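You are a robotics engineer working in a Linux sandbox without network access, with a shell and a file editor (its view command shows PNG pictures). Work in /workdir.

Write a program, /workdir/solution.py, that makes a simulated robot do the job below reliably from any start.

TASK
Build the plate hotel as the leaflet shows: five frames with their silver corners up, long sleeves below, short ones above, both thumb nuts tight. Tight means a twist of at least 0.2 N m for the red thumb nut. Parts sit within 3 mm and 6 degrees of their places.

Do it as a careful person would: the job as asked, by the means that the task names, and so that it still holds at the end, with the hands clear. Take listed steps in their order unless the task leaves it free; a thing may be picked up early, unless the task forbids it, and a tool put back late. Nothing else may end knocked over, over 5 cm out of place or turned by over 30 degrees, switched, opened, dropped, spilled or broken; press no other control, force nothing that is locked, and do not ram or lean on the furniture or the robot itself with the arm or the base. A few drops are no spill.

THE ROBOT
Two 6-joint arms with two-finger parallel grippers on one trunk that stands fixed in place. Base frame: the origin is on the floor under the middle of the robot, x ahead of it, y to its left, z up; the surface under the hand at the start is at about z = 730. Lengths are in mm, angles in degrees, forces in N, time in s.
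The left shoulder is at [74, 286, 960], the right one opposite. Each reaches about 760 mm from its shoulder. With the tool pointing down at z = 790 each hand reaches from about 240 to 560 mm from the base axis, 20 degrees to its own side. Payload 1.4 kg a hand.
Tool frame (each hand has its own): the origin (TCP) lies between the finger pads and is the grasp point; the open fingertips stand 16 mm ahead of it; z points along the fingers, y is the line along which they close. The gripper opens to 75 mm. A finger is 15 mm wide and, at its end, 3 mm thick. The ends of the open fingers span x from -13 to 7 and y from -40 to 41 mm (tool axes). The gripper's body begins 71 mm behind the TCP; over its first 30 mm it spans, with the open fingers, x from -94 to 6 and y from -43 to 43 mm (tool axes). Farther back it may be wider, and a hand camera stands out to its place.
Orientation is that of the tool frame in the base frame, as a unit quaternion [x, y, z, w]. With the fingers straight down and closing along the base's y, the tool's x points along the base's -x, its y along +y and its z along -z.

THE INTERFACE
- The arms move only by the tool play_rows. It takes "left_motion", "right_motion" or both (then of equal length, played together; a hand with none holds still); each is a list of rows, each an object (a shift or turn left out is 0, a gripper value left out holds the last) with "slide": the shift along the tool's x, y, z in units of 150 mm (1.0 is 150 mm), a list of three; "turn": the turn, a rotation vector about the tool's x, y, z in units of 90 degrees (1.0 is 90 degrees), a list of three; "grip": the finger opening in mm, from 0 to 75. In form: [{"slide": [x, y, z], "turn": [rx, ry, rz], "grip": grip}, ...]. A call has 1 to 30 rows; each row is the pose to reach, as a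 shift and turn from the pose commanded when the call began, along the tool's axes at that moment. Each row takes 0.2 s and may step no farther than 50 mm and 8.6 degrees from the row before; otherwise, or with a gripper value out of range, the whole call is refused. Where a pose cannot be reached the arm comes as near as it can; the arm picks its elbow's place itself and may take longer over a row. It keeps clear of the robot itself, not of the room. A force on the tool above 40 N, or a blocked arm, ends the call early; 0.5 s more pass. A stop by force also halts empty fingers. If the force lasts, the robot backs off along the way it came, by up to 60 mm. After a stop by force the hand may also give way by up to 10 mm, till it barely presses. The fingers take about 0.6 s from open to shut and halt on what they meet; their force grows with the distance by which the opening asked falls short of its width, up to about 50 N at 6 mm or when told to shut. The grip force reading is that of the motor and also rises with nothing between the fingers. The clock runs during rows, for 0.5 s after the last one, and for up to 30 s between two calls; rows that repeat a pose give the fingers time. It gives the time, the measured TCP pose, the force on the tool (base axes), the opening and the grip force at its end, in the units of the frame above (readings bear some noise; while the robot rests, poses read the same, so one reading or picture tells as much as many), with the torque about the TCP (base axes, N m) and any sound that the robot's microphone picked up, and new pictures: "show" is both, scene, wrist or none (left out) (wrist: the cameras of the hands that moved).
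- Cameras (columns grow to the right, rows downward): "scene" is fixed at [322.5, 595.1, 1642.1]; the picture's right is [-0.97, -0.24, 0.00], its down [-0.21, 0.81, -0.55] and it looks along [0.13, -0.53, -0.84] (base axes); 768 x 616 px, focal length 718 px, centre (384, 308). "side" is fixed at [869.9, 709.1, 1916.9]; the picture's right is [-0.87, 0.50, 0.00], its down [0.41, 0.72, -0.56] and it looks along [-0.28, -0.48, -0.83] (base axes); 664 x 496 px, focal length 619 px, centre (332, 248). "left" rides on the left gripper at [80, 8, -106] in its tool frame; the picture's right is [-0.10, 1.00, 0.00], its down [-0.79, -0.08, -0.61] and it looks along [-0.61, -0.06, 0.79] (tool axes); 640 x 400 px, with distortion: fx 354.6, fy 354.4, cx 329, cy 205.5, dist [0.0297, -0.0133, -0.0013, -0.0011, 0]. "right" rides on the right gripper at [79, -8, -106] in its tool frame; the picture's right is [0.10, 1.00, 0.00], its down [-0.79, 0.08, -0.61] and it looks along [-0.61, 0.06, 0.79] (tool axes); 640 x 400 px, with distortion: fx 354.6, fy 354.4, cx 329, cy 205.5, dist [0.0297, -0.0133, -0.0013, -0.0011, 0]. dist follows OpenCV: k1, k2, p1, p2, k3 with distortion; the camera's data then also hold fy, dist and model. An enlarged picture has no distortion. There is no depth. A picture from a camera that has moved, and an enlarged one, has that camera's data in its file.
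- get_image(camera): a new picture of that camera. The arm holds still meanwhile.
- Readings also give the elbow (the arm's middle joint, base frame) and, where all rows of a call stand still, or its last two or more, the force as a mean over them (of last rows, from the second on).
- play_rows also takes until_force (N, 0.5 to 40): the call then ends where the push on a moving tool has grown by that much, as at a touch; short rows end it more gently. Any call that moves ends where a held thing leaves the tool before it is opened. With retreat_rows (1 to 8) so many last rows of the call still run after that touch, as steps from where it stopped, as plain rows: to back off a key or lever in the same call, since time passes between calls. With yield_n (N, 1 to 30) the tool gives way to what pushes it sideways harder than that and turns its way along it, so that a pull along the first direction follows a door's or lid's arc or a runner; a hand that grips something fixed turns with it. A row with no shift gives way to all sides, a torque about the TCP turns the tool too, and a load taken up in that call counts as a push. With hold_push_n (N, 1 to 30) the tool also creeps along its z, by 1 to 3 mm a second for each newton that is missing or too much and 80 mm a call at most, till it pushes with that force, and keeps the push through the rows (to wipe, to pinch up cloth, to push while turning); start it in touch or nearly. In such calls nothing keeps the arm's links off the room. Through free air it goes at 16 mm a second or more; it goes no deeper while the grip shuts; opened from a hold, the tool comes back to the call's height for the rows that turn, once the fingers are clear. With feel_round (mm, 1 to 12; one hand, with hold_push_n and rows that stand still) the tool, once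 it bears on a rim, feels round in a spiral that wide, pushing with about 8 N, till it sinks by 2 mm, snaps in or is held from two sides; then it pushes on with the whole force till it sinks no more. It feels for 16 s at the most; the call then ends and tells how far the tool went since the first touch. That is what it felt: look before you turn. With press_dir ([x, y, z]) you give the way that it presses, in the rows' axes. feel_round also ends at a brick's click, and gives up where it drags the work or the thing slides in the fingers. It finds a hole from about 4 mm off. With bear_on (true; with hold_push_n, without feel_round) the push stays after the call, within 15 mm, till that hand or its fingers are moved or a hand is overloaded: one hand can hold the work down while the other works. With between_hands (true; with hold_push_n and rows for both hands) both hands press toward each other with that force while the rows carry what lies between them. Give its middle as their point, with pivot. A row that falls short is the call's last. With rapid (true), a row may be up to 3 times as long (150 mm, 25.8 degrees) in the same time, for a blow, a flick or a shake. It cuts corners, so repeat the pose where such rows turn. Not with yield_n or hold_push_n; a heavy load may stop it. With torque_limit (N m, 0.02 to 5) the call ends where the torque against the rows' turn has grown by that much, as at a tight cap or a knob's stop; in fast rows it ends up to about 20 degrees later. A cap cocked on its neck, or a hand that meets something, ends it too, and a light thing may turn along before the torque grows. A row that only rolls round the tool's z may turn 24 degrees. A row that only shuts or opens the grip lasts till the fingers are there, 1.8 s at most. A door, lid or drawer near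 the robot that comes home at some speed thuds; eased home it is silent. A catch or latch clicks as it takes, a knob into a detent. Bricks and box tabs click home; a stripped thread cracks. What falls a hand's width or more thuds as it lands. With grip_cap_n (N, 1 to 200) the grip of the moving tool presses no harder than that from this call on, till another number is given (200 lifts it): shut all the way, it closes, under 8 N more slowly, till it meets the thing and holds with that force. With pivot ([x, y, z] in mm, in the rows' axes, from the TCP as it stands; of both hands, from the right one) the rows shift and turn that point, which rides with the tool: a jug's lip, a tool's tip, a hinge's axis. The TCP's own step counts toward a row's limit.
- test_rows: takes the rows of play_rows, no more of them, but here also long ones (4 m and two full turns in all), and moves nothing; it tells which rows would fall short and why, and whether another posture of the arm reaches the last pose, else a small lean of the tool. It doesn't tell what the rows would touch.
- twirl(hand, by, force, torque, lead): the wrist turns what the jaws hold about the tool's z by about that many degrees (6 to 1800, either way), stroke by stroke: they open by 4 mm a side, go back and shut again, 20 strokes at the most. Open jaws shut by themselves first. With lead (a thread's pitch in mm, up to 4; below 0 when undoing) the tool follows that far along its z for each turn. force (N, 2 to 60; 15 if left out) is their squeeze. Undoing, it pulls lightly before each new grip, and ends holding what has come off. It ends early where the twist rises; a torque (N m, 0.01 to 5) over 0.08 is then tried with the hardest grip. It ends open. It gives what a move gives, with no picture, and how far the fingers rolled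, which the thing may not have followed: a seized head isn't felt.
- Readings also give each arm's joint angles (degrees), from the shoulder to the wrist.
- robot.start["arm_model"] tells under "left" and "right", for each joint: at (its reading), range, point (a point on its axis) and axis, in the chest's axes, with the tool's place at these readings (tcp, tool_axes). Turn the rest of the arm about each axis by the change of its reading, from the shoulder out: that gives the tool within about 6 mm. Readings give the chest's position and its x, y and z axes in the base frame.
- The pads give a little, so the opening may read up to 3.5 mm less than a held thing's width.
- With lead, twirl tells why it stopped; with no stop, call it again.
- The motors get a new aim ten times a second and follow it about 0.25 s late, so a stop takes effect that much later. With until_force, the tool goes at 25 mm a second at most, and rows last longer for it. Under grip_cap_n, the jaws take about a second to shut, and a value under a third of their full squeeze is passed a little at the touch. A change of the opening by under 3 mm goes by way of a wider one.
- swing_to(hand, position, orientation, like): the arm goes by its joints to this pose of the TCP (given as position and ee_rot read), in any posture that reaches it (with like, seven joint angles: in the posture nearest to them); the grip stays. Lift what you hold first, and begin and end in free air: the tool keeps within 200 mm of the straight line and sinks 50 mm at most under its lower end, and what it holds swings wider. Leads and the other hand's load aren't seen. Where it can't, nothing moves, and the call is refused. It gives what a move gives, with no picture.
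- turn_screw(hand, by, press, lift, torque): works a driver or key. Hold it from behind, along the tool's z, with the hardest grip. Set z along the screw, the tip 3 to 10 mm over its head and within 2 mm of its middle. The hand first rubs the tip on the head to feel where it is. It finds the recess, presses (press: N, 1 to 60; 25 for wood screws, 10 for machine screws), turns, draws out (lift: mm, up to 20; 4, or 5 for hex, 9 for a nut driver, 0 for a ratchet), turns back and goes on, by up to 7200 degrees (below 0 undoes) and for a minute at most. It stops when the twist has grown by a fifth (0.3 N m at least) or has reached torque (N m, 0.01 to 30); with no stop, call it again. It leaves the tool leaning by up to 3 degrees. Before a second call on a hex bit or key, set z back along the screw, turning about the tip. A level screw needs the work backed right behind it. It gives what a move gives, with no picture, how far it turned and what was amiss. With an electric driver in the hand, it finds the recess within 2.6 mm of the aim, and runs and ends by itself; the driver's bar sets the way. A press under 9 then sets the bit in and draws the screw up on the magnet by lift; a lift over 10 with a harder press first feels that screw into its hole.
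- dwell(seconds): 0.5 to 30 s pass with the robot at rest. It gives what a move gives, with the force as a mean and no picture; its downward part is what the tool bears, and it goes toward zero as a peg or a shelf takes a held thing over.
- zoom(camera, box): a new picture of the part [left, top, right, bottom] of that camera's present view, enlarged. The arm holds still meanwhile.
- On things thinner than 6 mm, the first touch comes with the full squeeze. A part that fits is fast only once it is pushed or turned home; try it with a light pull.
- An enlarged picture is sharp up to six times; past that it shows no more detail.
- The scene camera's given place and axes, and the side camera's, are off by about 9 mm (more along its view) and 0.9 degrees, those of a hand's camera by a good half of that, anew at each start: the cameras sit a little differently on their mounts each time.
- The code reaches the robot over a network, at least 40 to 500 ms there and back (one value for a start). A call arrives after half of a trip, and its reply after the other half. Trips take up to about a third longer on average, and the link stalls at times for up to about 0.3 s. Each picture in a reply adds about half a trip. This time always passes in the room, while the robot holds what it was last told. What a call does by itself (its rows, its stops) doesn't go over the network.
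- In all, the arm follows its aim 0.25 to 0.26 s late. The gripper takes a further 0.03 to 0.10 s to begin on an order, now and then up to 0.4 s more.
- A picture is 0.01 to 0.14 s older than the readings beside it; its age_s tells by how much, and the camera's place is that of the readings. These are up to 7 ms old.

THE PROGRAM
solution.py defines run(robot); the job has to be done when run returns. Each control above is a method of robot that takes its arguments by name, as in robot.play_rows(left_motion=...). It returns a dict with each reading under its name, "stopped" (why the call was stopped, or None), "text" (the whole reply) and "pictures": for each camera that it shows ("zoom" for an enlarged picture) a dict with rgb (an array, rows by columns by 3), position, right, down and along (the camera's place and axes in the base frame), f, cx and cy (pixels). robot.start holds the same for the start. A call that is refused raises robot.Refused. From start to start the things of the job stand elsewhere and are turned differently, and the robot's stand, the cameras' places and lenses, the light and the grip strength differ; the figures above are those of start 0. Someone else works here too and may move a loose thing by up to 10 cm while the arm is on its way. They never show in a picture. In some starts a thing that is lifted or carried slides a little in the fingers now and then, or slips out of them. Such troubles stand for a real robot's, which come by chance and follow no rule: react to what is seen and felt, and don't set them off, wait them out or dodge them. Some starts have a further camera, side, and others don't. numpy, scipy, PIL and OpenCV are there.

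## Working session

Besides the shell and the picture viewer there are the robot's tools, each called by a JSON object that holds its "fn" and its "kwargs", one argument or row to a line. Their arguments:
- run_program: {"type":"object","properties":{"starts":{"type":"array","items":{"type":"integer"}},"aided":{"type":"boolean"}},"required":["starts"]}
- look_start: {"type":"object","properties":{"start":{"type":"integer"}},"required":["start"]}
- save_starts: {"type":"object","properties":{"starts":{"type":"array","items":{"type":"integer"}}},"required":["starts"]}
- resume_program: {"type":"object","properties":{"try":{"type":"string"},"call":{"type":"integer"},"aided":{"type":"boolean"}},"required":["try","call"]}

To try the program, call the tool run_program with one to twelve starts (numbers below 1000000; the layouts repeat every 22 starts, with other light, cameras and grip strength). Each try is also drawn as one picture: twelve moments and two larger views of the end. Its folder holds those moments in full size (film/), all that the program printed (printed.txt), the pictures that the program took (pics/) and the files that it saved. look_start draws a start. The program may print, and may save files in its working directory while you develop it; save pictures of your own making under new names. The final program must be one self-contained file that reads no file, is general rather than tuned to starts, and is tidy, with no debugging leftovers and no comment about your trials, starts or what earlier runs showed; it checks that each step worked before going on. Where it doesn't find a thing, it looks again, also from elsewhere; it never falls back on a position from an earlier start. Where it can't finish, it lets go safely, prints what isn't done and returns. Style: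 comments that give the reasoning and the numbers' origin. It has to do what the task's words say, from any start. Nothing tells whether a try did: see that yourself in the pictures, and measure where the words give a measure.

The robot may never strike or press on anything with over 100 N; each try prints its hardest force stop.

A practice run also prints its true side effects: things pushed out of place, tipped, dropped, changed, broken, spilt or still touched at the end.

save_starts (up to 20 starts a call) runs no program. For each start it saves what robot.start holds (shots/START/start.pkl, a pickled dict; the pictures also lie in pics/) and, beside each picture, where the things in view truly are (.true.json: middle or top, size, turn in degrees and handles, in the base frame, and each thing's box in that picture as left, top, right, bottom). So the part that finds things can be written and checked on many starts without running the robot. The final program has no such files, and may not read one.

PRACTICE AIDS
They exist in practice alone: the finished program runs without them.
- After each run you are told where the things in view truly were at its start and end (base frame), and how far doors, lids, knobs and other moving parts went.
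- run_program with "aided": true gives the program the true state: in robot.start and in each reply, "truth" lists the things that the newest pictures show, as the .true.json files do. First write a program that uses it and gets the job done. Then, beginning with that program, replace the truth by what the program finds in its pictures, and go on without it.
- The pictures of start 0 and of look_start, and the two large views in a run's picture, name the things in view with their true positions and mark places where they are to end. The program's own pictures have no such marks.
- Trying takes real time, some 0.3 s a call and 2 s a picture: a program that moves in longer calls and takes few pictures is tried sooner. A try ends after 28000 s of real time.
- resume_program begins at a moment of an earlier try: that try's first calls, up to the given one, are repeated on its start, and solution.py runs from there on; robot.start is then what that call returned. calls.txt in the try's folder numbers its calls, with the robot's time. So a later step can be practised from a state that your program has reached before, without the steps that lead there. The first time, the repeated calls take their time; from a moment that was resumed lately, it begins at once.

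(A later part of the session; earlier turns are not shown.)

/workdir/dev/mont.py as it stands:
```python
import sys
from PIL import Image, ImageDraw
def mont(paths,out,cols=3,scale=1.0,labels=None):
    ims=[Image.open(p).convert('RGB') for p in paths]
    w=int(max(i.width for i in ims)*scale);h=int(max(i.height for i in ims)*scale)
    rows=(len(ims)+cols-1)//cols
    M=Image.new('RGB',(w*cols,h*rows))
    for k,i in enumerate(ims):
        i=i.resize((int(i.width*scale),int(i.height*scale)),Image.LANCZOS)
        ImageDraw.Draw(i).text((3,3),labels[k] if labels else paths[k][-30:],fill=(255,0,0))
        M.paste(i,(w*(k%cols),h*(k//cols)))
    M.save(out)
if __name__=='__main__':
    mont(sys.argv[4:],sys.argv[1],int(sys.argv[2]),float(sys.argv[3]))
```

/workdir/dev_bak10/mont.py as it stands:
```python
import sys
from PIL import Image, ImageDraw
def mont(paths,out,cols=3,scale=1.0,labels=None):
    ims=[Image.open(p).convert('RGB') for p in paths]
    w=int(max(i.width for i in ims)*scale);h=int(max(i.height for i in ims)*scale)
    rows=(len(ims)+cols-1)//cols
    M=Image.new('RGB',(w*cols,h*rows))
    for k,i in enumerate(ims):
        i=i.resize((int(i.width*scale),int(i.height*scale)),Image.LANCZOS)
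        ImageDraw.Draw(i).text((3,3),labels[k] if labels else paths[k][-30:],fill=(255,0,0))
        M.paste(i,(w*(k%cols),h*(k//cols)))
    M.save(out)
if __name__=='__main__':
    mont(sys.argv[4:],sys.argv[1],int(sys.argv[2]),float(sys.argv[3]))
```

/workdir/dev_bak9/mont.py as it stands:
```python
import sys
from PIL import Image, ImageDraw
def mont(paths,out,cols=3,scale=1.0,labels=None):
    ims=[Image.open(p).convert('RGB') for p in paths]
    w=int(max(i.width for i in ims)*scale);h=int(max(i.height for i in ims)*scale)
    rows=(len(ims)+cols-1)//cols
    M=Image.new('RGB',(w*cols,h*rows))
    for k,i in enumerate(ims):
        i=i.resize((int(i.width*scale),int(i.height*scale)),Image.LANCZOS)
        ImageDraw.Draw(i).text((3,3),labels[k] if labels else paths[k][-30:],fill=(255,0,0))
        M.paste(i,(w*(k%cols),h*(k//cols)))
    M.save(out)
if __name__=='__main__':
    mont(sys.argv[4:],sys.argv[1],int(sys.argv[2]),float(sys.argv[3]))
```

{"fn": "run_program", "kwargs": {
  "starts": [70,96,68,73,87,69,79,81,85,86,52],
  "aided": true
}}

```text
start 70: the program ran to its end; ended at 532 s after 307 calls; force stops 0; side effects: none; picture: runs/030_start70/film.png
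truly, at the start (base frame, mm): hotel base middle [602.0, -1.0, 837.0], turned -86.0 degrees; plate frame middle [676.0, 243.0, 739.0], turned -90.0 degrees; long sleeve middle [751.0, -75.0, 750.0], turned -103.0 degrees; long sleeve middle [430.0, -89.0, 756.0], turned 31.0 degrees; plate frame middle [757.0, -284.0, 739.0], turned -18.0 degrees; long sleeve middle [380.0, 93.0, 750.0], turned -137.0 degrees; long sleeve middle [449.0, -155.0, 750.0], turned 46.0 degrees; plate frame middle [561.0, 256.0, 739.0], turned -92.0 degrees; short sleeve middle [457.0, -275.0, 742.0], turned -122.0 degrees; short sleeve middle [385.0, -281.0, 742.0], turned -75.0 degrees; plate frame middle [565.0, -283.0, 739.0], turned -94.0 degrees; short sleeve middle [692.0, 3.0, 742.0], turned 121.0 degrees; short sleeve middle [645.0, -146.0, 742.0], turned -125.0 degrees; plate frame middle [427.0, 279.0, 739.0], turned -83.0 degrees; red thumb nut middle [509.0, -457.0, 738.0], turned -170.0 degrees; red thumb nut middle [406.0, -329.0, 738.0], turned -130.0 degrees
truly, at the end (base frame, mm): hotel base middle [570.0, -2.0, 837.0], turned -91.0 degrees; plate frame middle [676.0, 243.0, 739.0], turned -90.0 degrees; long sleeve middle [771.0, -50.0, 750.0], turned -26.0 degrees; long sleeve middle [572.0, 81.0, 828.0], turned 48.0 degrees; plate frame middle [757.0, -284.0, 739.0], turned -18.0 degrees; long sleeve middle [572.0, 81.0, 776.0], turned -136.0 degrees; long sleeve middle [568.0, -86.0, 776.0], turned 50.0 degrees; plate frame middle [562.0, 396.0, 739.0], turned -1.0 degrees; short sleeve middle [457.0, -275.0, 742.0], turned -122.0 degrees; short sleeve middle [385.0, -281.0, 742.0], turned -75.0 degrees; plate frame middle [569.0, -2.0, 805.0], turned -92.0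 degrees; short sleeve middle [374.0, 15.0, 742.0], turned 132.0 degrees; short sleeve middle [645.0, -146.0, 742.0], turned -125.0 degrees; plate frame middle [570.0, -2.0, 753.0], turned -92.0 degrees; red thumb nut middle [509.0, -457.0, 738.0], turned -170.0 degrees; red thumb nut middle [406.0, -329.0, 738.0], turned -130.0 degrees
At 77 s: a frame cannot be fetched.
At 216 s: the fingers missed the long sleeve.
At 499 s: a long sleeve cannot be fetched.
At 510 s: a long sleeve cannot be fetched.
At 515 s: a long sleeve cannot be fetched.
At 518 s: a long sleeve cannot be fetched.
At 522 s: a long sleeve cannot be fetched.
At 525 s: a long sleeve cannot be fetched.
At 529 s: a long sleeve cannot be fetched.
Not done: long sleeve (part 6 of 15) not fitted; frame (part 7 of 15) not fitted; short sleeve (part 8 of 15) not fitted; short sleeve (part 9 of 15) not fitted; frame (part 10 of 15) not fitted; short sleeve (part 11 of 15) not fitted; short sleeve (part 12 of 15) not fitted; frame (part 13 of 15) not fitted; thumb nut (part 14 of 15) not fitted; thumb nut (part 15 of 15) not fitted; left thumb nut not tight; right thumb nut not tight.
stack 5 tight set() t 532.2

start 96: the program ran to its end; ended at 1895 s after 894 calls; force stops 0; side effects: none; picture: runs/030_start96/film.png
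truly, at the start (base frame, mm): hotel base middle [590.0, 7.0, 837.0], turned 94.0 degrees; plate frame middle [651.0, 323.0, 739.0], turned -95.0 degrees; long sleeve middle [668.0, 141.0, 750.0], turned 139.0 degrees; long sleeve middle [454.0, -171.0, 750.0], turned -14.0 degrees; plate frame middle [768.0, -211.0, 739.0], turned 69.0 degrees; long sleeve middle [491.0, 25.0, 750.0], turned -36.0 degrees; long sleeve middle [386.0, 160.0, 750.0], turned -164.0 degrees; plate frame middle [511.0, 299.0, 739.0], turned -94.0 degrees; short sleeve middle [325.0, 162.0, 742.0], turned -60.0 degrees; short sleeve middle [354.0, -249.0, 742.0], turned 14.0 degrees; plate frame middle [553.0, -316.0, 739.0], turned 105.0 degrees; short sleeve middle [398.0, -101.0, 742.0], turned 106.0 degrees; short sleeve middle [450.0, -123.0, 742.0], turned -36.0 degrees; plate frame middle [381.0, 300.0, 739.0], turned -85.0 degrees; red thumb nut middle [523.0, 147.0, 738.0], turned -63.0 degrees; red thumb nut middle [405.0, -161.0, 738.0], turned -110.0 degrees
truly, at the end (base frame, mm): hotel base middle [591.0, 7.0, 837.0], turned 94.0 degrees; plate frame middle [591.0, 7.0, 857.0], turned -86.0 degrees; long sleeve middle [584.0, 91.0, 776.0], turned 132.0 degrees; long sleeve middle [597.0, -76.0, 776.0], turned -6.0 degrees; plate frame middle [591.0, 8.0, 929.0], turned 94.0 degrees; long sleeve middle [596.0, -76.0, 828.0], turned -55.0 degrees; long sleeve middle [584.0, 91.0, 828.0], turned -165.0 degrees; plate frame middle [591.0, 7.0, 805.0], turned -86.0 degrees; short sleeve middle [585.0, 91.0, 872.0], turned -39.0 degrees; short sleeve middle [584.0, 91.0, 908.0], turned 56.0 degrees; plate frame middle [591.0, 7.0, 893.0], turned 95.0 degrees; short sleeve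 middle [597.0, -76.0, 872.0], turned 98.0 degrees; short sleeve middle [597.0, -77.0, 908.0], turned -37.0 degrees; plate frame middle [590.0, 7.0, 753.0], turned -86.0 degrees; red thumb nut middle [584.0, 91.0, 940.0], turned -88.0 degrees; red thumb nut middle [597.0, -77.0, 940.0], turned -136.0 degrees
At 605 s: the right hand cannot reach so far.
At 633 s: the fingers missed the frame.
The plate hotel is built and both thumb nuts are tight.
stack 15 tight {'left', 'right'} t 1894.7

start 68: the program ran to its end; ended at 1555 s after 810 calls; force stops 0; side effects: none; picture: runs/030_start68/film.png
truly, at the start (base frame, mm): hotel base middle [523.0, 40.0, 837.0], turned -87.0 degrees; plate frame middle [661.0, 323.0, 739.0], turned -94.0 degrees; long sleeve middle [416.0, -181.0, 750.0], turned 7.0 degrees; long sleeve middle [388.0, -136.0, 750.0], turned 177.0 degrees; plate frame middle [605.0, -234.0, 739.0], turned 82.0 degrees; long sleeve middle [677.0, -5.0, 750.0], turned 51.0 degrees; long sleeve middle [370.0, -182.0, 750.0], turned 132.0 degrees; plate frame middle [533.0, 345.0, 739.0], turned 89.0 degrees; short sleeve middle [434.0, -29.0, 748.0], turned 52.0 degrees; short sleeve middle [413.0, 51.0, 748.0], turned -85.0 degrees; plate frame middle [427.0, -317.0, 739.0], turned 48.0 degrees; short sleeve middle [623.0, 124.0, 742.0], turned 51.0 degrees; short sleeve middle [678.0, 59.0, 742.0], turned 77.0 degrees; plate frame middle [385.0, 305.0, 739.0], turned -115.0 degrees; red thumb nut middle [437.0, -130.0, 738.0], turned 146.0 degrees; red thumb nut middle [301.0, -4.0, 738.0], turned -161.0 degrees
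truly, at the end (base frame, mm): hotel base middle [521.0, 4.0, 837.0], turned -92.0 degrees; plate frame middle [521.0, 4.0, 929.0], turned -92.0 degrees; long sleeve middle [517.0, -80.0, 776.0], turned 15.0 degrees; long sleeve middle [524.0, 88.0, 828.0], turned -154.0 degrees; plate frame middle [521.0, 5.0, 893.0], turned 88.0 degrees; long sleeve middle [524.0, 88.0, 776.0], turned 90.0 degrees; long sleeve middle [517.0, -80.0, 828.0], turned 154.0 degrees; plate frame middle [521.0, 4.0, 805.0], turned 88.0 degrees; short sleeve middle [517.0, -80.0, 908.0], turned 118.0 degrees; short sleeve middle [518.0, -79.0, 872.0], turned -90.0 degrees; plate frame middle [521.0, 4.0, 857.0], turned 88.0 degrees; short sleeve middle [524.0, 88.0, 872.0], turned 59.0 degrees; plate frame middle [521.0, 4.0, 753.0], turned -92.0 degrees; red thumb nut middle [518.0, -80.0, 940.0], turned 125.0 degrees; red thumb nut middle [524.0, 88.0, 940.0], turned -143.0 degrees; spray bottle middle [600.0, 650.0, 1035.0], turned -20.0 degrees
truly, parts that move: spray bottle trigger turns from 0 (shut) to 20 (open) degrees: -0 at the start, -0 to -0 on the way, -0 at the end
The plate hotel is built and both thumb nuts are tight.
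stack 15 tight {'left', 'right'} t 1554.9

start 73: the program ran to its end; ended at 1815 s after 864 calls; force stops 0; side effects: none; picture: runs/030_start73/film.png
truly, at the start (base frame, mm): hotel base middle [565.0, 26.0, 837.0], turned -79.0 degrees; plate frame middle [646.0, 288.0, 739.0], turned -94.0 degrees; long sleeve middle [379.0, 45.0, 756.0], turned -140.0 degrees; long sleeve middle [315.0, -62.0, 750.0], turned 65.0 degrees; plate frame middle [775.0, -189.0, 739.0], turned 46.0 degrees; long sleeve middle [349.0, -240.0, 750.0], turned 95.0 degrees; long sleeve middle [417.0, 35.0, 756.0], turned 134.0 degrees; plate frame middle [512.0, 277.0, 739.0], turned -95.0 degrees; short sleeve middle [334.0, 107.0, 742.0], turned -162.0 degrees; short sleeve middle [690.0, 31.0, 742.0], turned -65.0 degrees; plate frame middle [464.0, -231.0, 739.0], turned -102.0 degrees; short sleeve middle [368.0, -188.0, 742.0], turned 42.0 degrees; short sleeve middle [327.0, -9.0, 742.0], turned -80.0 degrees; plate frame middle [386.0, 244.0, 739.0], turned -88.0 degrees; red thumb nut middle [492.0, -403.0, 738.0], turned -34.0 degrees; red thumb nut middle [565.0, -328.0, 738.0], turned -172.0 degrees
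truly, at the end (base frame, mm): hotel base middle [524.0, -7.0, 837.0], turned -91.0 degrees; plate frame middle [524.0, -7.0, 893.0], turned -91.0 degrees; long sleeve middle [526.0, 77.0, 828.0], turned -97.0 degrees; long sleeve middle [522.0, -91.0, 828.0], turned 33.0 degrees; plate frame middle [524.0, -7.0, 929.0], turned 89.0 degrees; long sleeve middle [522.0, -91.0, 776.0], turned 93.0 degrees; long sleeve middle [526.0, 77.0, 776.0], turned 114.0 degrees; plate frame middle [524.0, -7.0, 805.0], turned -91.0 degrees; short sleeve middle [526.0, 77.0, 908.0], turned -137.0 degrees; short sleeve middle [526.0, 77.0, 872.0], turned -53.0 degrees; plate frame middle [524.0, -6.0, 857.0], turned -91.0 degrees; short sleeve middle [521.0, -90.0, 872.0], turned 46.0 degrees; short sleeve middle [521.0, -91.0, 908.0], turned -103.0 degrees; plate frame middle [523.0, -7.0, 753.0], turned -91.0 degrees; red thumb nut middle [522.0, -91.0, 940.0], turned 18.0 degrees; red thumb nut middle [526.0, 77.0, 940.0], turned -121.0 degrees
At 302 s: the frame is not where it was.
The plate hotel is built and both thumb nuts are tight.
stack 15 tight {'right', 'left'} t 1814.4

start 87: the program ran to its end; ended at 1533 s after 856 calls; force stops 0; side effects: none; picture: runs/030_start87/film.png
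truly, at the start (base frame, mm): hotel base middle [455.0, 30.0, 837.0], turned -90.0 degrees; plate frame middle [543.0, 307.0, 739.0], turned -104.0 degrees; long sleeve middle [648.0, 54.0, 750.0], turned -112.0 degrees; long sleeve middle [367.0, 48.0, 750.0], turned 77.0 degrees; plate frame middle [592.0, -205.0, 739.0], turned -16.0 degrees; long sleeve middle [566.0, 25.0, 750.0], turned -27.0 degrees; long sleeve middle [307.0, 49.0, 756.0], turned -53.0 degrees; plate frame middle [399.0, 258.0, 739.0], turned -93.0 degrees; short sleeve middle [237.0, 58.0, 742.0], turned -155.0 degrees; short sleeve middle [344.0, 127.0, 748.0], turned -70.0 degrees; plate frame middle [412.0, -252.0, 739.0], turned -88.0 degrees; short sleeve middle [225.0, -70.0, 742.0], turned -138.0 degrees; short sleeve middle [432.0, -107.0, 742.0], turned 9.0 degrees; plate frame middle [283.0, 286.0, 739.0], turned -91.0 degrees; red thumb nut middle [317.0, -94.0, 738.0], turned 112.0 degrees; red thumb nut middle [319.0, -182.0, 738.0], turned 19.0 degrees
truly, at the end (base frame, mm): hotel base middle [455.0, 30.0, 837.0], turned -90.0 degrees; plate frame middle [455.0, 30.0, 857.0], turned -90.0 degrees; long sleeve middle [455.0, -54.0, 828.0], turned -141.0 degrees; long sleeve middle [456.0, 114.0, 828.0], turned 99.0 degrees; plate frame middle [456.0, 30.0, 929.0], turned -90.0 degrees; long sleeve middle [454.0, -54.0, 776.0], turned -31.0 degrees; long sleeve middle [455.0, 114.0, 776.0], turned -16.0 degrees; plate frame middle [455.0, 30.0, 753.0], turned -90.0 degrees; short sleeve middle [455.0, -54.0, 872.0], turned 96.0 degrees; short sleeve middle [456.0, 114.0, 908.0], turned 12.0 degrees; plate frame middle [455.0, 30.0, 805.0], turned -90.0 degrees; short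 sleeve middle [455.0, 114.0, 872.0], turned -6.0 degrees; short sleeve middle [455.0, -54.0, 908.0], turned -17.0 degrees; plate frame middle [455.0, 29.0, 893.0], turned 90.0 degrees; red thumb nut middle [455.0, -54.0, 940.0], turned 52.0 degrees; red thumb nut middle [455.0, 114.0, 940.0], turned 29.0 degrees
At 86 s: the short sleeve is not where it was.
The plate hotel is built and both thumb nuts are tight.
stack 15 tight {'right', 'left'} t 1532.7

start 69: the program ran to its end; ended at 1783 s after 848 calls; force stops 0; side effects: none; picture: runs/030_start69/film.png
truly, at the start (base frame, mm): hotel base middle [496.0, -67.0, 837.0], turned -87.0 degrees; plate frame middle [593.0, 267.0, 739.0], turned 77.0 degrees; long sleeve middle [371.0, -167.0, 756.0], turned 71.0 degrees; long sleeve middle [647.0, -97.0, 750.0], turned -158.0 degrees; plate frame middle [747.0, -194.0, 739.0], turned -1.0 degrees; long sleeve middle [417.0, 70.0, 750.0], turned 19.0 degrees; long sleeve middle [358.0, -22.0, 756.0], turned -100.0 degrees; plate frame middle [456.0, 199.0, 739.0], turned -89.0 degrees; short sleeve middle [341.0, -302.0, 742.0], turned 128.0 degrees; short sleeve middle [537.0, 103.0, 742.0], turned -43.0 degrees; plate frame middle [481.0, -382.0, 739.0], turned 174.0 degrees; short sleeve middle [281.0, -184.0, 742.0], turned -60.0 degrees; short sleeve middle [287.0, -286.0, 742.0], turned 108.0 degrees; plate frame middle [320.0, 197.0, 739.0], turned -104.0 degrees; red thumb nut middle [472.0, -225.0, 738.0], turned 82.0 degrees; red thumb nut middle [488.0, -274.0, 738.0], turned -92.0 degrees
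truly, at the end (base frame, mm): hotel base middle [496.0, -67.0, 837.0], turned -87.0 degrees; plate frame middle [496.0, -67.0, 857.0], turned 93.0 degrees; long sleeve middle [499.0, -151.0, 828.0], turned 66.0 degrees; long sleeve middle [499.0, -151.0, 776.0], turned 171.0 degrees; plate frame middle [496.0, -67.0, 929.0], turned -87.0 degrees; long sleeve middle [492.0, 18.0, 776.0], turned 16.0 degrees; long sleeve middle [492.0, 17.0, 828.0], turned -86.0 degrees; plate frame middle [495.0, -67.0, 753.0], turned -87.0 degrees; short sleeve middle [499.0, -151.0, 872.0], turned -168.0 degrees; plate frame middle [496.0, -67.0, 805.0], turned -88.0 degrees; short sleeve middle [492.0, 17.0, 908.0], turned -27.0 degrees; short sleeve middle [499.0, -151.0, 908.0], turned -162.0 degrees; plate frame middle [496.0, -67.0, 893.0], turned -87.0 degrees; red thumb nut middle [492.0, 17.0, 940.0], turned 61.0 degrees; red thumb nut middle [499.0, -151.0, 940.0], turned -117.0 degrees; spray bottle middle [550.0, 550.0, 1035.0], turned -20.0 degrees
At 55 s: the frame has been moved.
The plate hotel is built and both thumb nuts are tight.
stack 15 tight {'left', 'right'} t 1782.7

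start 79: the program ran to its end; ended at 1734 s after 878 calls; force stops 0; side effects: none; picture: runs/030_start79/film.png
truly, at the start (base frame, mm): hotel base middle [595.0, -96.0, 837.0], turned 89.0 degrees; plate frame middle [629.0, 158.0, 739.0], turned -95.0 degrees; long sleeve middle [722.0, -197.0, 750.0], turned -78.0 degrees; long sleeve middle [327.0, -176.0, 750.0], turned 12.0 degrees; plate frame middle [713.0, -353.0, 739.0], turned -153.0 degrees; long sleeve middle [326.0, 6.0, 750.0], turned -82.0 degrees; long sleeve middle [403.0, -232.0, 750.0], turned -59.0 degrees; plate frame middle [498.0, 159.0, 739.0], turned -94.0 degrees; short sleeve middle [490.0, 11.0, 742.0], turned 44.0 degrees; short sleeve middle [344.0, -399.0, 742.0], turned -114.0 degrees; plate frame middle [485.0, -343.0, 739.0], turned 88.0 degrees; short sleeve middle [376.0, -351.0, 742.0], turned 156.0 degrees; short sleeve middle [379.0, 75.0, 742.0], turned -67.0 degrees; plate frame middle [365.0, 212.0, 739.0], turned -91.0 degrees; red thumb nut middle [338.0, -42.0, 738.0], turned 23.0 degrees; red thumb nut middle [402.0, -292.0, 738.0], turned -168.0 degrees
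truly, at the end (base frame, mm): hotel base middle [522.0, -68.0, 837.0], turned 90.0 degrees; plate frame middle [523.0, -68.0, 893.0], turned -90.0 degrees; long sleeve middle [522.0, -152.0, 776.0], turned -70.0 degrees; long sleeve middle [522.0, 16.0, 828.0], turned 43.0 degrees; plate frame middle [523.0, -68.0, 929.0], turned -90.0 degrees; long sleeve middle [522.0, 16.0, 776.0], turned -51.0 degrees; long sleeve middle [522.0, -152.0, 828.0], turned -53.0 degrees; plate frame middle [522.0, -68.0, 857.0], turned -90.0 degrees; short sleeve middle [522.0, 16.0, 872.0], turned 39.0 degrees; short sleeve middle [523.0, -152.0, 872.0], turned -80.0 degrees; plate frame middle [523.0, -68.0, 753.0], turned 90.0 degrees; short sleeve middle [522.0, -152.0, 908.0], turned -178.0 degrees; short sleeve middle [523.0, 16.0, 908.0], turned -64.0 degrees; plate frame middle [523.0, -68.0, 805.0], turned -90.0 degrees; red thumb nut middle [523.0, 16.0, 940.0], turned -19.0 degrees; red thumb nut middle [522.0, -152.0, 939.0], turned 163.0 degrees
At 712 s: the right hand cannot reach so far.
The plate hotel is built and both thumb nuts are tight.
stack 15 tight {'left', 'right'} t 1734.0

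start 81: the program ran to its end; ended at 1732 s after 904 calls; force stops 0; side effects: none; picture: runs/030_start81/film.png
truly, at the start (base frame, mm): hotel base middle [581.0, 67.0, 837.0], turned 32.0 degrees; plate frame middle [627.0, 291.0, 739.0], turned -88.0 degrees; long sleeve middle [406.0, -247.0, 750.0], turned -3.0 degrees; long sleeve middle [434.0, 42.0, 756.0], turned -53.0 degrees; plate frame middle [764.0, -141.0, 739.0], turned -159.0 degrees; long sleeve middle [395.0, 117.0, 756.0], turned -37.0 degrees; long sleeve middle [354.0, -229.0, 750.0], turned -155.0 degrees; plate frame middle [507.0, 282.0, 739.0], turned -91.0 degrees; short sleeve middle [324.0, -142.0, 742.0], turned -130.0 degrees; short sleeve middle [387.0, -98.0, 742.0], turned 146.0 degrees; plate frame middle [550.0, -243.0, 739.0], turned -91.0 degrees; short sleeve middle [342.0, -53.0, 742.0], turned 35.0 degrees; short sleeve middle [328.0, -9.0, 742.0], turned 146.0 degrees; plate frame middle [382.0, 307.0, 739.0], turned -83.0 degrees; red thumb nut middle [463.0, -107.0, 738.0], turned -154.0 degrees; red thumb nut middle [459.0, -251.0, 738.0], turned 80.0 degrees
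truly, at the end (base frame, mm): hotel base middle [552.0, 12.0, 837.0], turned 84.0 degrees; plate frame middle [552.0, 12.0, 805.0], turned -96.0 degrees; long sleeve middle [543.0, -71.0, 776.0], turned 14.0 degrees; long sleeve middle [559.0, 96.0, 828.0], turned -25.0 degrees; plate frame middle [552.0, 13.0, 929.0], turned -96.0 degrees; long sleeve middle [561.0, 96.0, 776.0], turned -59.0 degrees; long sleeve middle [543.0, -72.0, 828.0], turned -158.0 degrees; plate frame middle [552.0, 12.0, 893.0], turned -96.0 degrees; short sleeve middle [544.0, -71.0, 908.0], turned -151.0 degrees; short sleeve middle [560.0, 96.0, 908.0], turned -170.0 degrees; plate frame middle [552.0, 12.0, 753.0], turned -95.0 degrees; short sleeve middle [543.0, -71.0, 872.0], turned 35.0 degrees; short sleeve middle [560.0, 96.0, 872.0], turned 172.0 degrees; plate frame middle [552.0, 12.0, 857.0], turned -96.0 degrees; red thumb nut middle [560.0, 96.0, 940.0], turned 172.0 degrees; red thumb nut middle [543.0, -71.0, 940.0], turned 78.0 degrees
At 106 s: stopped in row 6 (left hand): the held thing left the tool; the commanded pose is now the measured one.
At 141 s: stopped in row 5 (left hand): the held thing left the tool; the commanded pose is now the measured one.
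The plate hotel is built and both thumb nuts are tight.
stack 15 tight {'right', 'left'} t 1731.7

start 85: the program ran to its end; ended at 100 s after 59 calls; force stops 0; side effects: none; picture: runs/030_start85/film.png
truly, at the start (base frame, mm): hotel base middle [590.0, -37.0, 837.0], turned 176.0 degrees; plate frame middle [631.0, 167.0, 739.0], turned -84.0 degrees; long sleeve middle [593.0, -174.0, 750.0], turned 124.0 degrees; long sleeve middle [333.0, -14.0, 750.0], turned 63.0 degrees; plate frame middle [745.0, -332.0, 739.0], turned 58.0 degrees; long sleeve middle [333.0, -223.0, 750.0], turned -126.0 degrees; long sleeve middle [323.0, -181.0, 750.0], turned -91.0 degrees; plate frame middle [508.0, 216.0, 739.0], turned -91.0 degrees; short sleeve middle [408.0, -96.0, 748.0], turned -65.0 degrees; short sleeve middle [688.0, -163.0, 742.0], turned 31.0 degrees; plate frame middle [566.0, -332.0, 739.0], turned -76.0 degrees; short sleeve middle [335.0, -103.0, 742.0], turned 152.0 degrees; short sleeve middle [399.0, -422.0, 742.0], turned 78.0 degrees; plate frame middle [377.0, 165.0, 739.0], turned -99.0 degrees; red thumb nut middle [425.0, -223.0, 738.0], turned -103.0 degrees; red thumb nut middle [380.0, -331.0, 738.0], turned -155.0 degrees
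truly, at the end (base frame, mm): hotel base middle [590.0, -37.0, 837.0], turned 176.0 degrees; plate frame middle [631.0, 167.0, 739.0], turned -84.0 degrees; long sleeve middle [593.0, -174.0, 750.0], turned 124.0 degrees; long sleeve middle [333.0, -14.0, 750.0], turned 63.0 degrees; plate frame middle [745.0, -332.0, 739.0], turned 58.0 degrees; long sleeve middle [333.0, -223.0, 750.0], turned -126.0 degrees; long sleeve middle [323.0, -181.0, 750.0], turned -91.0 degrees; plate frame middle [508.0, 216.0, 739.0], turned -91.0 degrees; short sleeve middle [408.0, -96.0, 748.0], turned -65.0 degrees; short sleeve middle [688.0, -163.0, 742.0], turned 31.0 degrees; plate frame middle [566.0, -332.0, 739.0], turned -76.0 degrees; short sleeve middle [335.0, -103.0, 742.0], turned 152.0 degrees; short sleeve middle [399.0, -422.0, 742.0], turned 78.0 degrees; plate frame middle [377.0, 165.0, 739.0], turned -99.0 degrees; red thumb nut middle [425.0, -223.0, 738.0], turned -103.0 degrees; red thumb nut middle [380.0, -331.0, 738.0], turned -155.0 degrees
At 65 s: stopped in row 9 (left hand): the arm was blocked (arm near the other arm); the commanded pose is now the measured one.
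At 70 s: the left arm is held up.
At 73 s: the left arm is held up.
At 76 s: the left arm is held up.
At 79 s: the left arm is held up.
At 82 s: the left arm is held up.
At 85 s: the left arm is held up.
At 88 s: the left arm is held up.
Not done: frame (part 1 of 15) not fitted; long sleeve (part 2 of 15) not fitted; long sleeve (part 3 of 15) not fitted; frame (part 4 of 15) not fitted; long sleeve (part 5 of 15) not fitted; long sleeve (part 6 of 15) not fitted; frame (part 7 of 15) not fitted; short sleeve (part 8 of 15) not fitted; short sleeve (part 9 of 15) not fitted; frame (part 10 of 15) not fitted; short sleeve (part 11 of 15) not fitted; short sleeve (part 12 of 15) not fitted; frame (part 13 of 15) not fitted; thumb nut (part 14 of 15) not fitted; thumb nut (part 15 of 15) not fitted; left thumb nut not tight; right thumb nut not tight.
stack 0 tight set() t 99.5

start 86: the program ran to its end; ended at 1854 s after 911 calls; force stops 0; side effects: none; picture: runs/030_start86/film.png
truly, at the start (base frame, mm): hotel base middle [579.0, -10.0, 837.0], turned -91.0 degrees; plate frame middle [667.0, 232.0, 739.0], turned -90.0 degrees; long sleeve middle [689.0, -20.0, 750.0], turned -44.0 degrees; long sleeve middle [484.0, 79.0, 750.0], turned -178.0 degrees; plate frame middle [720.0, -284.0, 739.0], turned 86.0 degrees; long sleeve middle [378.0, -208.0, 750.0], turned -153.0 degrees; long sleeve middle [360.0, -167.0, 750.0], turned -156.0 degrees; plate frame middle [543.0, 225.0, 739.0], turned -92.0 degrees; short sleeve middle [337.0, 28.0, 742.0], turned -23.0 degrees; short sleeve middle [561.0, -153.0, 742.0], turned 174.0 degrees; plate frame middle [522.0, -290.0, 739.0], turned -82.0 degrees; short sleeve middle [435.0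, -405.0, 742.0], turned 1.0 degrees; short sleeve middle [452.0, -145.0, 742.0], turned 11.0 degrees; plate frame middle [393.0, 245.0, 739.0], turned 97.0 degrees; red thumb nut middle [406.0, -286.0, 738.0], turned -170.0 degrees; red thumb nut middle [334.0, -404.0, 738.0], turned 5.0 degrees
truly, at the end (base frame, mm): hotel base middle [579.0, -9.0, 837.0], turned -91.0 degrees; plate frame middle [579.0, -10.0, 929.0], turned -91.0 degrees; long sleeve middle [577.0, -94.0, 776.0], turned -76.0 degrees; long sleeve middle [581.0, 74.0, 776.0], turned -178.0 degrees; plate frame middle [580.0, -9.0, 857.0], turned 89.0 degrees; long sleeve middle [577.0, -93.0, 828.0], turned -165.0 degrees; long sleeve middle [580.0, 75.0, 828.0], turned -123.0 degrees; plate frame middle [579.0, -10.0, 805.0], turned -91.0 degrees; short sleeve middle [581.0, 75.0, 872.0], turned -2.0 degrees; short sleeve middle [578.0, -93.0, 908.0], turned 164.0 degrees; plate frame middle [579.0, -9.0, 753.0], turned -91.0 degrees; short sleeve middle [577.0, -93.0, 872.0], turned 37.0 degrees; short sleeve middle [581.0, 74.0, 908.0], turned 36.0 degrees; plate frame middle [579.0, -9.0, 893.0], turned 89.0 degrees; red thumb nut middle [581.0, 74.0, 940.0], turned -161.0 degrees; red thumb nut middle [577.0, -93.0, 940.0], turned 56.0 degrees
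truly, parts that move: spray bottle trigger turns from 0 (shut) to 20 (open) degrees: -0 at the start, -0 to -0 on the way, -0 at the end
At 112 s: the frame is not seen in the hand.
At 458 s: the frame has slipped out.
The plate hotel is built and both thumb nuts are tight.
stack 15 tight {'left', 'right'} t 1853.6

start 52: the program ran to its end; ended at 213 s after 125 calls; force stops 0; side effects: none; picture: runs/030_start52/film.png
truly, at the start (base frame, mm): hotel base middle [590.0, 7.0, 837.0], turned 94.0 degrees; plate frame middle [651.0, 323.0, 739.0], turned -95.0 degrees; long sleeve middle [668.0, 141.0, 750.0], turned 139.0 degrees; long sleeve middle [454.0, -171.0, 750.0], turned -14.0 degrees; plate frame middle [768.0, -211.0, 739.0], turned 69.0 degrees; long sleeve middle [491.0, 25.0, 750.0], turned -36.0 degrees; long sleeve middle [386.0, 160.0, 750.0], turned -164.0 degrees; plate frame middle [511.0, 299.0, 739.0], turned -94.0 degrees; short sleeve middle [325.0, 162.0, 742.0], turned -60.0 degrees; short sleeve middle [354.0, -249.0, 742.0], turned 14.0 degrees; plate frame middle [553.0, -316.0, 739.0], turned 105.0 degrees; short sleeve middle [398.0, -101.0, 742.0], turned 106.0 degrees; short sleeve middle [450.0, -123.0, 742.0], turned -36.0 degrees; plate frame middle [381.0, 300.0, 739.0], turned -85.0 degrees; red thumb nut middle [523.0, 147.0, 738.0], turned -63.0 degrees; red thumb nut middle [405.0, -161.0, 738.0], turned -110.0 degrees
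truly, at the end (base frame, mm): hotel base middle [525.0, 13.0, 837.0], turned 92.0 degrees; plate frame middle [651.0, 323.0, 739.0], turned -95.0 degrees; long sleeve middle [668.0, 141.0, 750.0], turned 139.0 degrees; long sleeve middle [454.0, -171.0, 750.0], turned -14.0 degrees; plate frame middle [768.0, -211.0, 739.0], turned 69.0 degrees; long sleeve middle [330.0, 6.0, 750.0], turned -47.0 degrees; long sleeve middle [386.0, 160.0, 750.0], turned -164.0 degrees; plate frame middle [511.0, 299.0, 739.0], turned -94.0 degrees; short sleeve middle [325.0, 162.0, 742.0], turned -60.0 degrees; short sleeve middle [354.0, -249.0, 742.0], turned 14.0 degrees; plate frame middle [553.0, -316.0, 739.0], turned 105.0 degrees; short sleeve middle [398.0, -101.0, 742.0], turned 106.0 degrees; short sleeve middle [450.0, -123.0, 742.0], turned -36.0 degrees; plate frame middle [381.0, 300.0, 739.0], turned -85.0 degrees; red thumb nut middle [523.0, 96.0, 947.0], turned -83.0 degrees; red thumb nut middle [664.0, -82.0, 738.0], turned 161.0 degrees
At 93 s: injected drop.
stack 1 tight set() t 213.4
```

```bash
cd /workdir; cut -c1-260 runs/030_start85/say.txt | tail -40; sed -n 25,60p runs/030_start85/calls.txt | cut -c1-200
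```

```text
  42.4     pic 12 scene  
  42.4     pic 13 right  fi0.97/1.00 |base [0.63 0.22 0.05 0.48]
  42.4     pic 14 left  fi0.96/1.00 |base [ 0.97 -0.6   0.06  0.43]
  42.4     pic 15 side  
  42.4 STATE 24 0 True
  42.4     pic 16 scene  lo!0.49/1.00 lo!0.49/1.00
  42.4 station 94 [554.85 -30.  ] -90.0 164.82 best 164.82 stay 639.22 []
  42.4 drag [590.94 -37.66 730.07] -3.58 [554.85 -30.   730.  ] -90.0 [(array([-84.,   0.,  90.,   1.]), 58, 0), (array([84.,  0., 90.,  1.]), 64, 0)]
  55.5     pic 17 left  fi1.00/1.00 |base [6.49 1.84 0.11 1.26]
  61.5     pic 18 right  fi0.99/1.00 |base [ 3.91 -0.7   0.09  0.41]
  64.6 MISHAP stopped in row 9 (left hand): the arm was blocked (arm near the other arm); the commanded pose is now the measured one
  64.6 STATE 32 0 False
  69.9   TEXT he arm can: row 1 (row 1: the arm would meet the other arm; short by 12.0 mm and 2.0 degrees) | right_position: [660.5, -42.4, 810.7] | right_ee_rot: [-0.153, 0.835, 0.106, 0.518] | right_ft_force: [-0.3, 0
  69.9 held up [ 38.97 -41.24 -10.67 102.1    0.43   2.22]
  69.9 MISHAP the left arm is held up
  69.9 STATE 37 0 False
  72.8   TEXT he arm can: row 1 (row 1: the arm would meet the other arm; short by 10.0 mm and 2.0 degrees) | right_position: [660.6, -42.6, 810.6] | right_ee_rot: [-0.153, 0.835, 0.106, 0.518] | right_ft_force: [0.6, 0.
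  72.8 held up [ 38.93 -41.24 -10.78 102.2    0.4    2.21]
  72.8 MISHAP the left arm is held up
  72.8 STATE 40 0 False
  75.8   TEXT he arm can: row 1 (row 1: the arm would meet the other arm; short by 10.0 mm and 2.0 degrees) | right_position: [660.6, -42.6, 810.6] | right_ee_rot: [-0.153, 0.835, 0.106, 0.518] | right_ft_force: [0.5, 0.
  75.8 held up [ 38.92 -41.25 -10.8  102.23   0.38   2.2 ]
  75.8 MISHAP the left arm is held up
  75.8 STATE 43 0 False
  78.8   TEXT he arm can: row 1 (row 1: the arm would meet the other arm; short by 9.0 mm and 2.0 degrees) | right_position: [660.6, -42.6, 810.6] | right_ee_rot: [-0.153, 0.835, 0.106, 0.518] | right_ft_force: [-0.4, -0
  78.8 held up [ 38.91 -41.21 -10.8  101.93   0.27   2.18]
  78.8 MISHAP the left arm is held up
  78.8 STATE 46 0 False
  82.1   TEXT he arm can: row 1 (row 1: the arm would meet the other arm; short by 9.0 mm and 2.0 degrees) | right_position: [660.5, -42.6, 810.6] | right_ee_rot: [-0.153, 0.835, 0.106, 0.518] | right_ft_force: [0.8, 0.2
  82.1 held up [ 38.91 -41.17 -10.79 101.6    0.32   2.19]
  82.1 MISHAP the left arm is held up
  82.1 STATE 49 0 False
  85.1   TEXT he arm can: row 1 (row 1: the arm would meet the other arm; short by 7.0 mm and 1.0 degrees) | right_position: [660.5, -42.6, 810.6] | right_ee_rot: [-0.153, 0.835, 0.106, 0.518] | right_ft_force: [0.9, 0.4
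  85.1 held up [ 38.94 -41.19 -10.66 100.79   0.39   2.22]
  85.1 MISHAP the left arm is held up
  85.1 STATE 52 0 False
  88.1   TEXT he arm can: row 1 (row 1: the arm would meet the other arm; short by 4.0 mm and 1.0 degrees) | right_position: [660.5, -42.6, 810.6] | right_ee_rot: [-0.153, 0.835, 0.106, 0.518] | right_ft_force: [-0.6, 0.
  88.1 held up [ 38.9  -41.2  -10.67  98.91   0.23   2.12]
  88.1 MISHAP the left arm is held up
  99.5 END cpu 18.24
25 47.3 s get_image
26 51.5 s swing_to
27 55.5 s play_rows
28 55.7 s get_image
29 57.3 s swing_to
30 61.5 s play_rows
31 61.8 s get_image
32 64.6 s play_rows
33 65.5 s swing_to
34 66.7 s play_rows
35 67.6 s swing_to
36 68.7 s play_rows
37 69.9 s play_rows
38 70.8 s swing_to
39 71.7 s swing_to
40 72.8 s play_rows
41 73.8 s swing_to
42 74.7 s swing_to
43 75.8 s play_rows
44 76.8 s swing_to
45 77.7 s swing_to
46 78.8 s play_rows
47 80.0 s swing_to
48 81.0 s swing_to
49 82.1 s play_rows
50 83.1 s swing_to
51 84.0 s swing_to
52 85.1 s play_rows
53 86.1 s swing_to
54 87.0 s swing_to
55 88.1 s play_rows
56 89.1 s swing_to
57 90.0 s swing_to
58 94.4 s play_rows
59 99.5 s play_rows
```

```bash
cd /workdir; grep -v "trim" runs/030_start70/say.txt | cut -c1-230 | awk '$1>30 && $1<240'
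```

```text
  32.6     pic 10 right  fi0.98/1.00 fr!0.36/0.22 sh!0.50/1.00 |base [8.55 4.17 0.04 1.11]
  36.5     pic 11 right  fi0.97/1.00 |base [8.36 3.98 0.04 1.08]
  40.7     pic 12 right  fi0.95/1.00 ba!0.47/0.39 ba!0.63/0.39 sh!0.00/0.16 |base [8.96 4.46 0.03 1.17]
  44.5     pic 13 scene  
  44.5     pic 14 right  fi0.97/1.00 |base [9.26 5.87 0.03 1.23]
  44.5     pic 15 left  fi0.96/1.00 |base [9.42 5.29 0.04 1.22]
  44.5     pic 16 side  
  44.5 STATE 26 0 True
  44.5     pic 17 scene  
  44.5 station 33 [578.96 150.  ] 108.0 761.9 best 761.9 stay 2211.37 [('frame', array([683., 248.]), 10.0), ('frame', array([567., 260.]), 7.0)]
  44.5 fetch to [560. 400. 730.] 180.0 0
  44.5 take frame left [566.69 260.09 729.99] cost 6.82 tilt 40.0 width 47 pitch 0 thread 65.0
  56.6     pic 18 left  fi0.98/1.00 |base [9.39 5.12 0.04 1.23]
  56.6   way up frame 0.73 0.45
  62.4   shut 46.2 51.6
  65.9     pic 19 left  fr0.86/0.73 |base [9.39 5.12 0.04 1.23] |frame [6.4  2.8  0.31 0.77]
  77.1     pic 20 left  fi0.98/1.00 |base [9.34 5.   0.04 1.22]
  77.1 STATE 42 0 True
  77.1     pic 21 scene  
  77.1 station 33 [578.68 150.  ] 108.0 688.24 best 688.24 stay 2211.2 [('frame', array([682., 248.]), 10.0)]
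  77.1 MISHAP a frame cannot be fetched
  77.1 STATE 43 0 False
  91.1 STATE 46 0 True
  91.1     pic 22 scene  
  91.1 station 23 [578.66  60.  ] 90.0 1401.95 best 1401.95 stay 2211.18 [('short', array([701.,   9.]), inf)]
  91.1 drag [611.01   3.93 730.04] 95.29 [578.66  60.   730.  ] 90.0 [(array([84.,  0., 90.,  1.]), 58, 0), (array([-84.,   0.,  90.,   1.]), 58, 20)]
  98.7     pic 23 left  fi0.99/1.00 fr!0.52/0.76 fr!0.37/0.76 |base [10.22  2.38  0.05  1.53]
 104.0     pic 24 right  fi0.99/1.00 |base [11.52  6.79  0.07  0.74]
 111.8   dragged [-1.27  7.12  0.03] -0.63 [610.88 -72.32 817.61] [597.49  93.98 820.12]
 113.7   dragged [0.05 6.23 0.02] -1.36 [600.63 -57.71 817.71] [588.94 109.18 819.42]
 115.5   dragged [0.22 8.13 0.01] -2.06 [591.47 -45.88 817.76] [581.58 121.59 819.28]
 117.3   dragged [-0.49  9.37  0.  ] -2.18 [582.35 -33.26 817.73] [575.96 134.52 818.78]
 119.0   dragged [-0.31  8.79  0.  ] -2.4 [582.5  -33.04 818.07] [575.44 135.45 818.22]
 123.6     pic 25 left  fi0.99/1.00 fr!0.60/0.72 fr!0.62/0.72 |base [ 8.94  3.48 -0.01  1.39]
 123.6     pic 26 right  fi0.98/1.00 |base [ 8.48  4.14 -0.    0.95]
 123.6 STATE 65 0 True
 123.6     pic 27 scene  
 123.6 station 33 [579.17 150.  ] 108.0 609.98 best 609.98 stay 1291.74 []
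 123.6 drag [578.3   49.19 730.01] 92.87 [579.17 150.   730.  ] 108.0 [(array([84.,  0., 90.,  1.]), 58, 0), (array([-84.,   0.,  90.,   1.]), 58, 20)]
 130.2     pic 28 left  fi1.00/1.00 |base [8.86 3.57 0.02 1.35]
 133.2     pic 29 right  fi0.99/1.00 |base [8.19 4.42 0.02 0.93]
 141.2   dragged [-1.29  9.15  0.01] -2.12 [592.66 -18.09 817.36] [566.96 148.56 818.07]
 143.4   dragged [0.61 4.14 0.  ] -0.84 [594.66  12.54 817.33] [561.59 178.36 817.93]
 145.9   dragged [-1.07 10.26  0.  ] -2.29 [604.09  33.36 817.34] [555.96 195.71 817.87]
 148.1   dragged [0.24 4.7  0.  ] -1.47 [607.18  65.35 816.66] [550.67 225.24 817.47]
 153.7     pic 30 left  fi0.99/1.00 |base [ 7.47  4.17 -0.    1.17]
 153.7     pic 31 right  fi0.98/1.00 |base [7.15 4.75 0.   0.88]
 153.7 STATE 83 0 True
 153.7     pic 32 scene  
 153.7 station 17 [579.08   0.  ] 90.0 279.93 best 279.93 stay 494.14 [('long', array([762., -66.]), 67.0), ('short', array([701.,  11.]), 54.0)]
 153.7 fetch to [380.  20. 730.] 45.0 0
 153.7 take short right [700.96  10.53 729.68] cost 53.87 tilt 56.0 width 18.0 pitch 0 fetch 41.0
 169.1     pic 33 right  fi0.96/1.00 |base [7.4  6.88 0.03 0.9 ]
 179.4   shut 16.1 52.2
 182.9     pic 34 right  sh0.91/0.61 |base [7.4  6.89 0.03 0.9 ] |short [8.8  7.52 0.37 2.16]
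 197.1     pic 35 right  fi0.99/1.00 fr!0.55/0.79 fr!0.39/0.79 |base [7.57 6.33 0.08 0.92]
 197.1 STATE 105 0 True
 197.1     pic 36 scene  
 197.1 station 17 [579.72   0.  ] 90.0 234.08 best 234.08 stay 495.79 [('long', array([762., -65.]), 68.0)]
 197.1 fetch to [380. -40. 730.] 45.0 0
 197.1 take long right [762.37 -64.57 729.5 ] cost 68.0 tilt 66.0 width 18.0 pitch 0 fetch 51.0
 207.7     pic 37 right  fi0.95/1.00 |base [7.45 6.73 0.07 0.97]
 215.8   shut 0.0
 215.8 MISHAP the fingers missed the long sleeve
 215.8 STATE 114 0 False
 225.1 STATE 119 0 True
 225.1     pic 38 scene  lo!0.00/1.00
 225.1 station 17 [579.71   0.  ] 90.0 180.08 best 180.08 stay 496.14 []
 225.1 drag [580.36 144.73 730.07] 108.94 [579.71   0.   730.  ] 90.0 [(array([84.,  0., 90.,  1.]), 58, 0), (array([-84.,   0.,  90.,   1.]), 58, 20)]
 232.9     pic 39 left  fi0.96/1.00 |base [7.6  5.34 0.07 1.12]
 238.5     pic 40 right  fi0.98/1.00 |base [7.35 6.92 0.07 0.71]
```

```bash
cd /workdir; cut -c1-230 runs/030_start70/say.txt | awk '$1>205 && $1<216'; rm -f /tmp/m.png; python3 dev/mont.py /tmp/m.png 2 0.6 runs/030_start70/d037_right.jpg runs/030_start70/d038_scene.jpg; cat dev/st.py dev/c5.py; python3 dev/c5.py 030_start70 205 226 right
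```

```text
 207.7     pic 37 right  fi0.95/1.00 |base [7.45 6.73 0.07 0.97]
 212.3    trim [1.51 0.74 3.94] [-0.02 -0.32  0.09]
 213.5    trim [1.1  0.58 2.45] [-0.19  0.09  0.09]
 214.6    trim [0.23 0.4  0.5 ] [-0.33  0.55  0.1 ]
 215.8   shut 0.0
 215.8 MISHAP the fingers missed the long sleeve
 215.8 STATE 114 0 False
"""load a saved state: from st import *; job=state(run,t)"""
from env import *
import types,re
g=build('m1','m2','m3','m5','m6','m4','m7','dbg');globals().update(g)
m=types.ModuleType('sol');m.__dict__.update(g);sys.modules['sol']=m
def state(run,t,call=None):
    L=[l.split() for l in open('/workdir/runs/%s/say.txt'%run) if 'STATE' in l and float(l.split()[0])<=t] if call is None else [[0,0,call]]
    d=pickle.load(open('/workdir/runs/%s/state_%s.pkl'%(run,L[-1][2]),'rb'))[0]
    for p in d['world'].parts: p.shape=SHAPES[p.kind]
    vars(d['world']).setdefault('wary',False);vars(d['world']).setdefault('mirages',[]);vars(d['world']).setdefault('failed_sites',[])
    return types.SimpleNamespace(**d)
def logat(run,t): return min(pickle.load(open('/workdir/runs/%s/log.pkl'%run,'rb')),key=lambda e:abs(e['t']-t))
def near(run,t,side):
    j=state(run,t);w=j.world;a=logat(run,t)[side];w.arms[side].q=a['q'];q=w.joints(side);c=balls(side,q[None],a['open'])
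    print('pad',apply(fk(side,q),PAD),'tilt',np.arccos(-fk(side,q)[2,2])/DEG,'room',w.room_gaps(c).ravel(),'lowest',(c[0,:,2]-c[0,:,3]).min())
    for p in w.parts:
        s,T=w.solid(p);d=s.distance(apply(inv(T),c[0,:,:3]))-c[0,:,3]
        if d.min()<25: print('  ',p.kind,T[:3,3],round(d.min(),1),'ball',d.argmin(),c[0,d.argmin()])
    return j
from st import *
run=sys.argv[1]
L=pickle.load(open('/workdir/runs/%s/log.pkl'%run,'rb'))
for e in L:
    if float(sys.argv[2])<e['t']<float(sys.argv[3]):
        a=e[sys.argv[4]];print('%.1f'%e['t'],'q',a['q']/DEG,'cmd',a['cmd']/DEG,'tcp',fk(sys.argv[4],a['q'])[:3,3],'cmdtcp',fk(sys.argv[4],a['cmd'])[:3,3],'F',a['F'],e['stopped'] or '')
207.7 q [ 15.93  76.89 -45.91  -2.3  -16.41 -51.66] cmd [ 15.78  78.56 -47.18  -1.63 -16.89 -52.1 ] tcp [747.2 -89.4 804.5] cmdtcp [745.96 -90.41 791.78] F [-7.0, -2.3, 1.7] 
210.5 q [ 15.98  84.12 -49.97  -5.6  -16.29 -51.66] cmd [ 15.78  85.95 -51.18  -6.93 -16.91 -52.28] tcp [748.4 -88.8 758.9] cmdtcp [750.26 -89.24 750.82] F [-6.0, -2.0, 1.9] 
212.3 q [ 15.94  85.72 -50.65  -6.8  -16.37 -51.57] cmd [ 15.78  87.49 -52.24  -7.41 -16.91 -52.28] tcp [748.3 -89.  748.7] cmdtcp [749.91 -89.34 741.78] F [-6.3, -1.8, 3.2] 
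213.5 q [ 15.92  85.4  -50.1   -7.57 -16.43 -51.51] cmd [ 15.94  85.72 -50.65  -8.72 -16.37 -51.57] tcp [749.1 -88.8 751.2] cmdtcp [752.67 -87.75 755.5 ] F [-0.5, 0.0, 1.2] 
214.6 q [ 15.96  85.29 -49.91  -8.14 -16.32 -51.51] cmd [ 15.92  85.4  -50.1   -9.16 -16.43 -51.51] tcp [750.  -88.4 753. ] cmdtcp [752.69 -87.78 756.87] F [0.3, 0.0, 0.2] 
215.8 q [ 15.97  85.3  -49.87  -8.63 -16.33 -51.47] cmd [ 15.92  85.4  -50.1   -9.16 -16.43 -51.51] tcp [750.9 -88.  754.4] cmdtcp [752.69 -87.78 756.87] F [-1.0, -0.5, 0.2] 
217.7 q [ 15.97  85.28 -49.86  -8.63 -16.33 -51.47] cmd [ 15.92  85.4  -50.1   -9.16 -16.43 -51.51] tcp [750.9 -88.  754.5] cmdtcp [752.69 -87.78 756.87] F [-1.3, -0.2, 0.1] 
219.6 q [ 16.05  85.2  -49.69  -8.7  -16.2  -51.58] cmd [ 15.97  85.28 -49.86  -8.63 -16.33 -51.47] tcp [750.6 -87.5 754.5] cmdtcp [750.9 -88.  754.5] F [-0.5, -1.5, -0.6] 
225.1 q [-3.82 -1.37  9.67 77.78 -1.82 -2.27] cmd [-3.87 -2.24  9.76 78.98 -1.28 -1.47] tcp [ 297.2 -312.3 1005.2] cmdtcp [ 290.93 -313.05 1008.66] F [2.9, 0.8, 0.2] 
```

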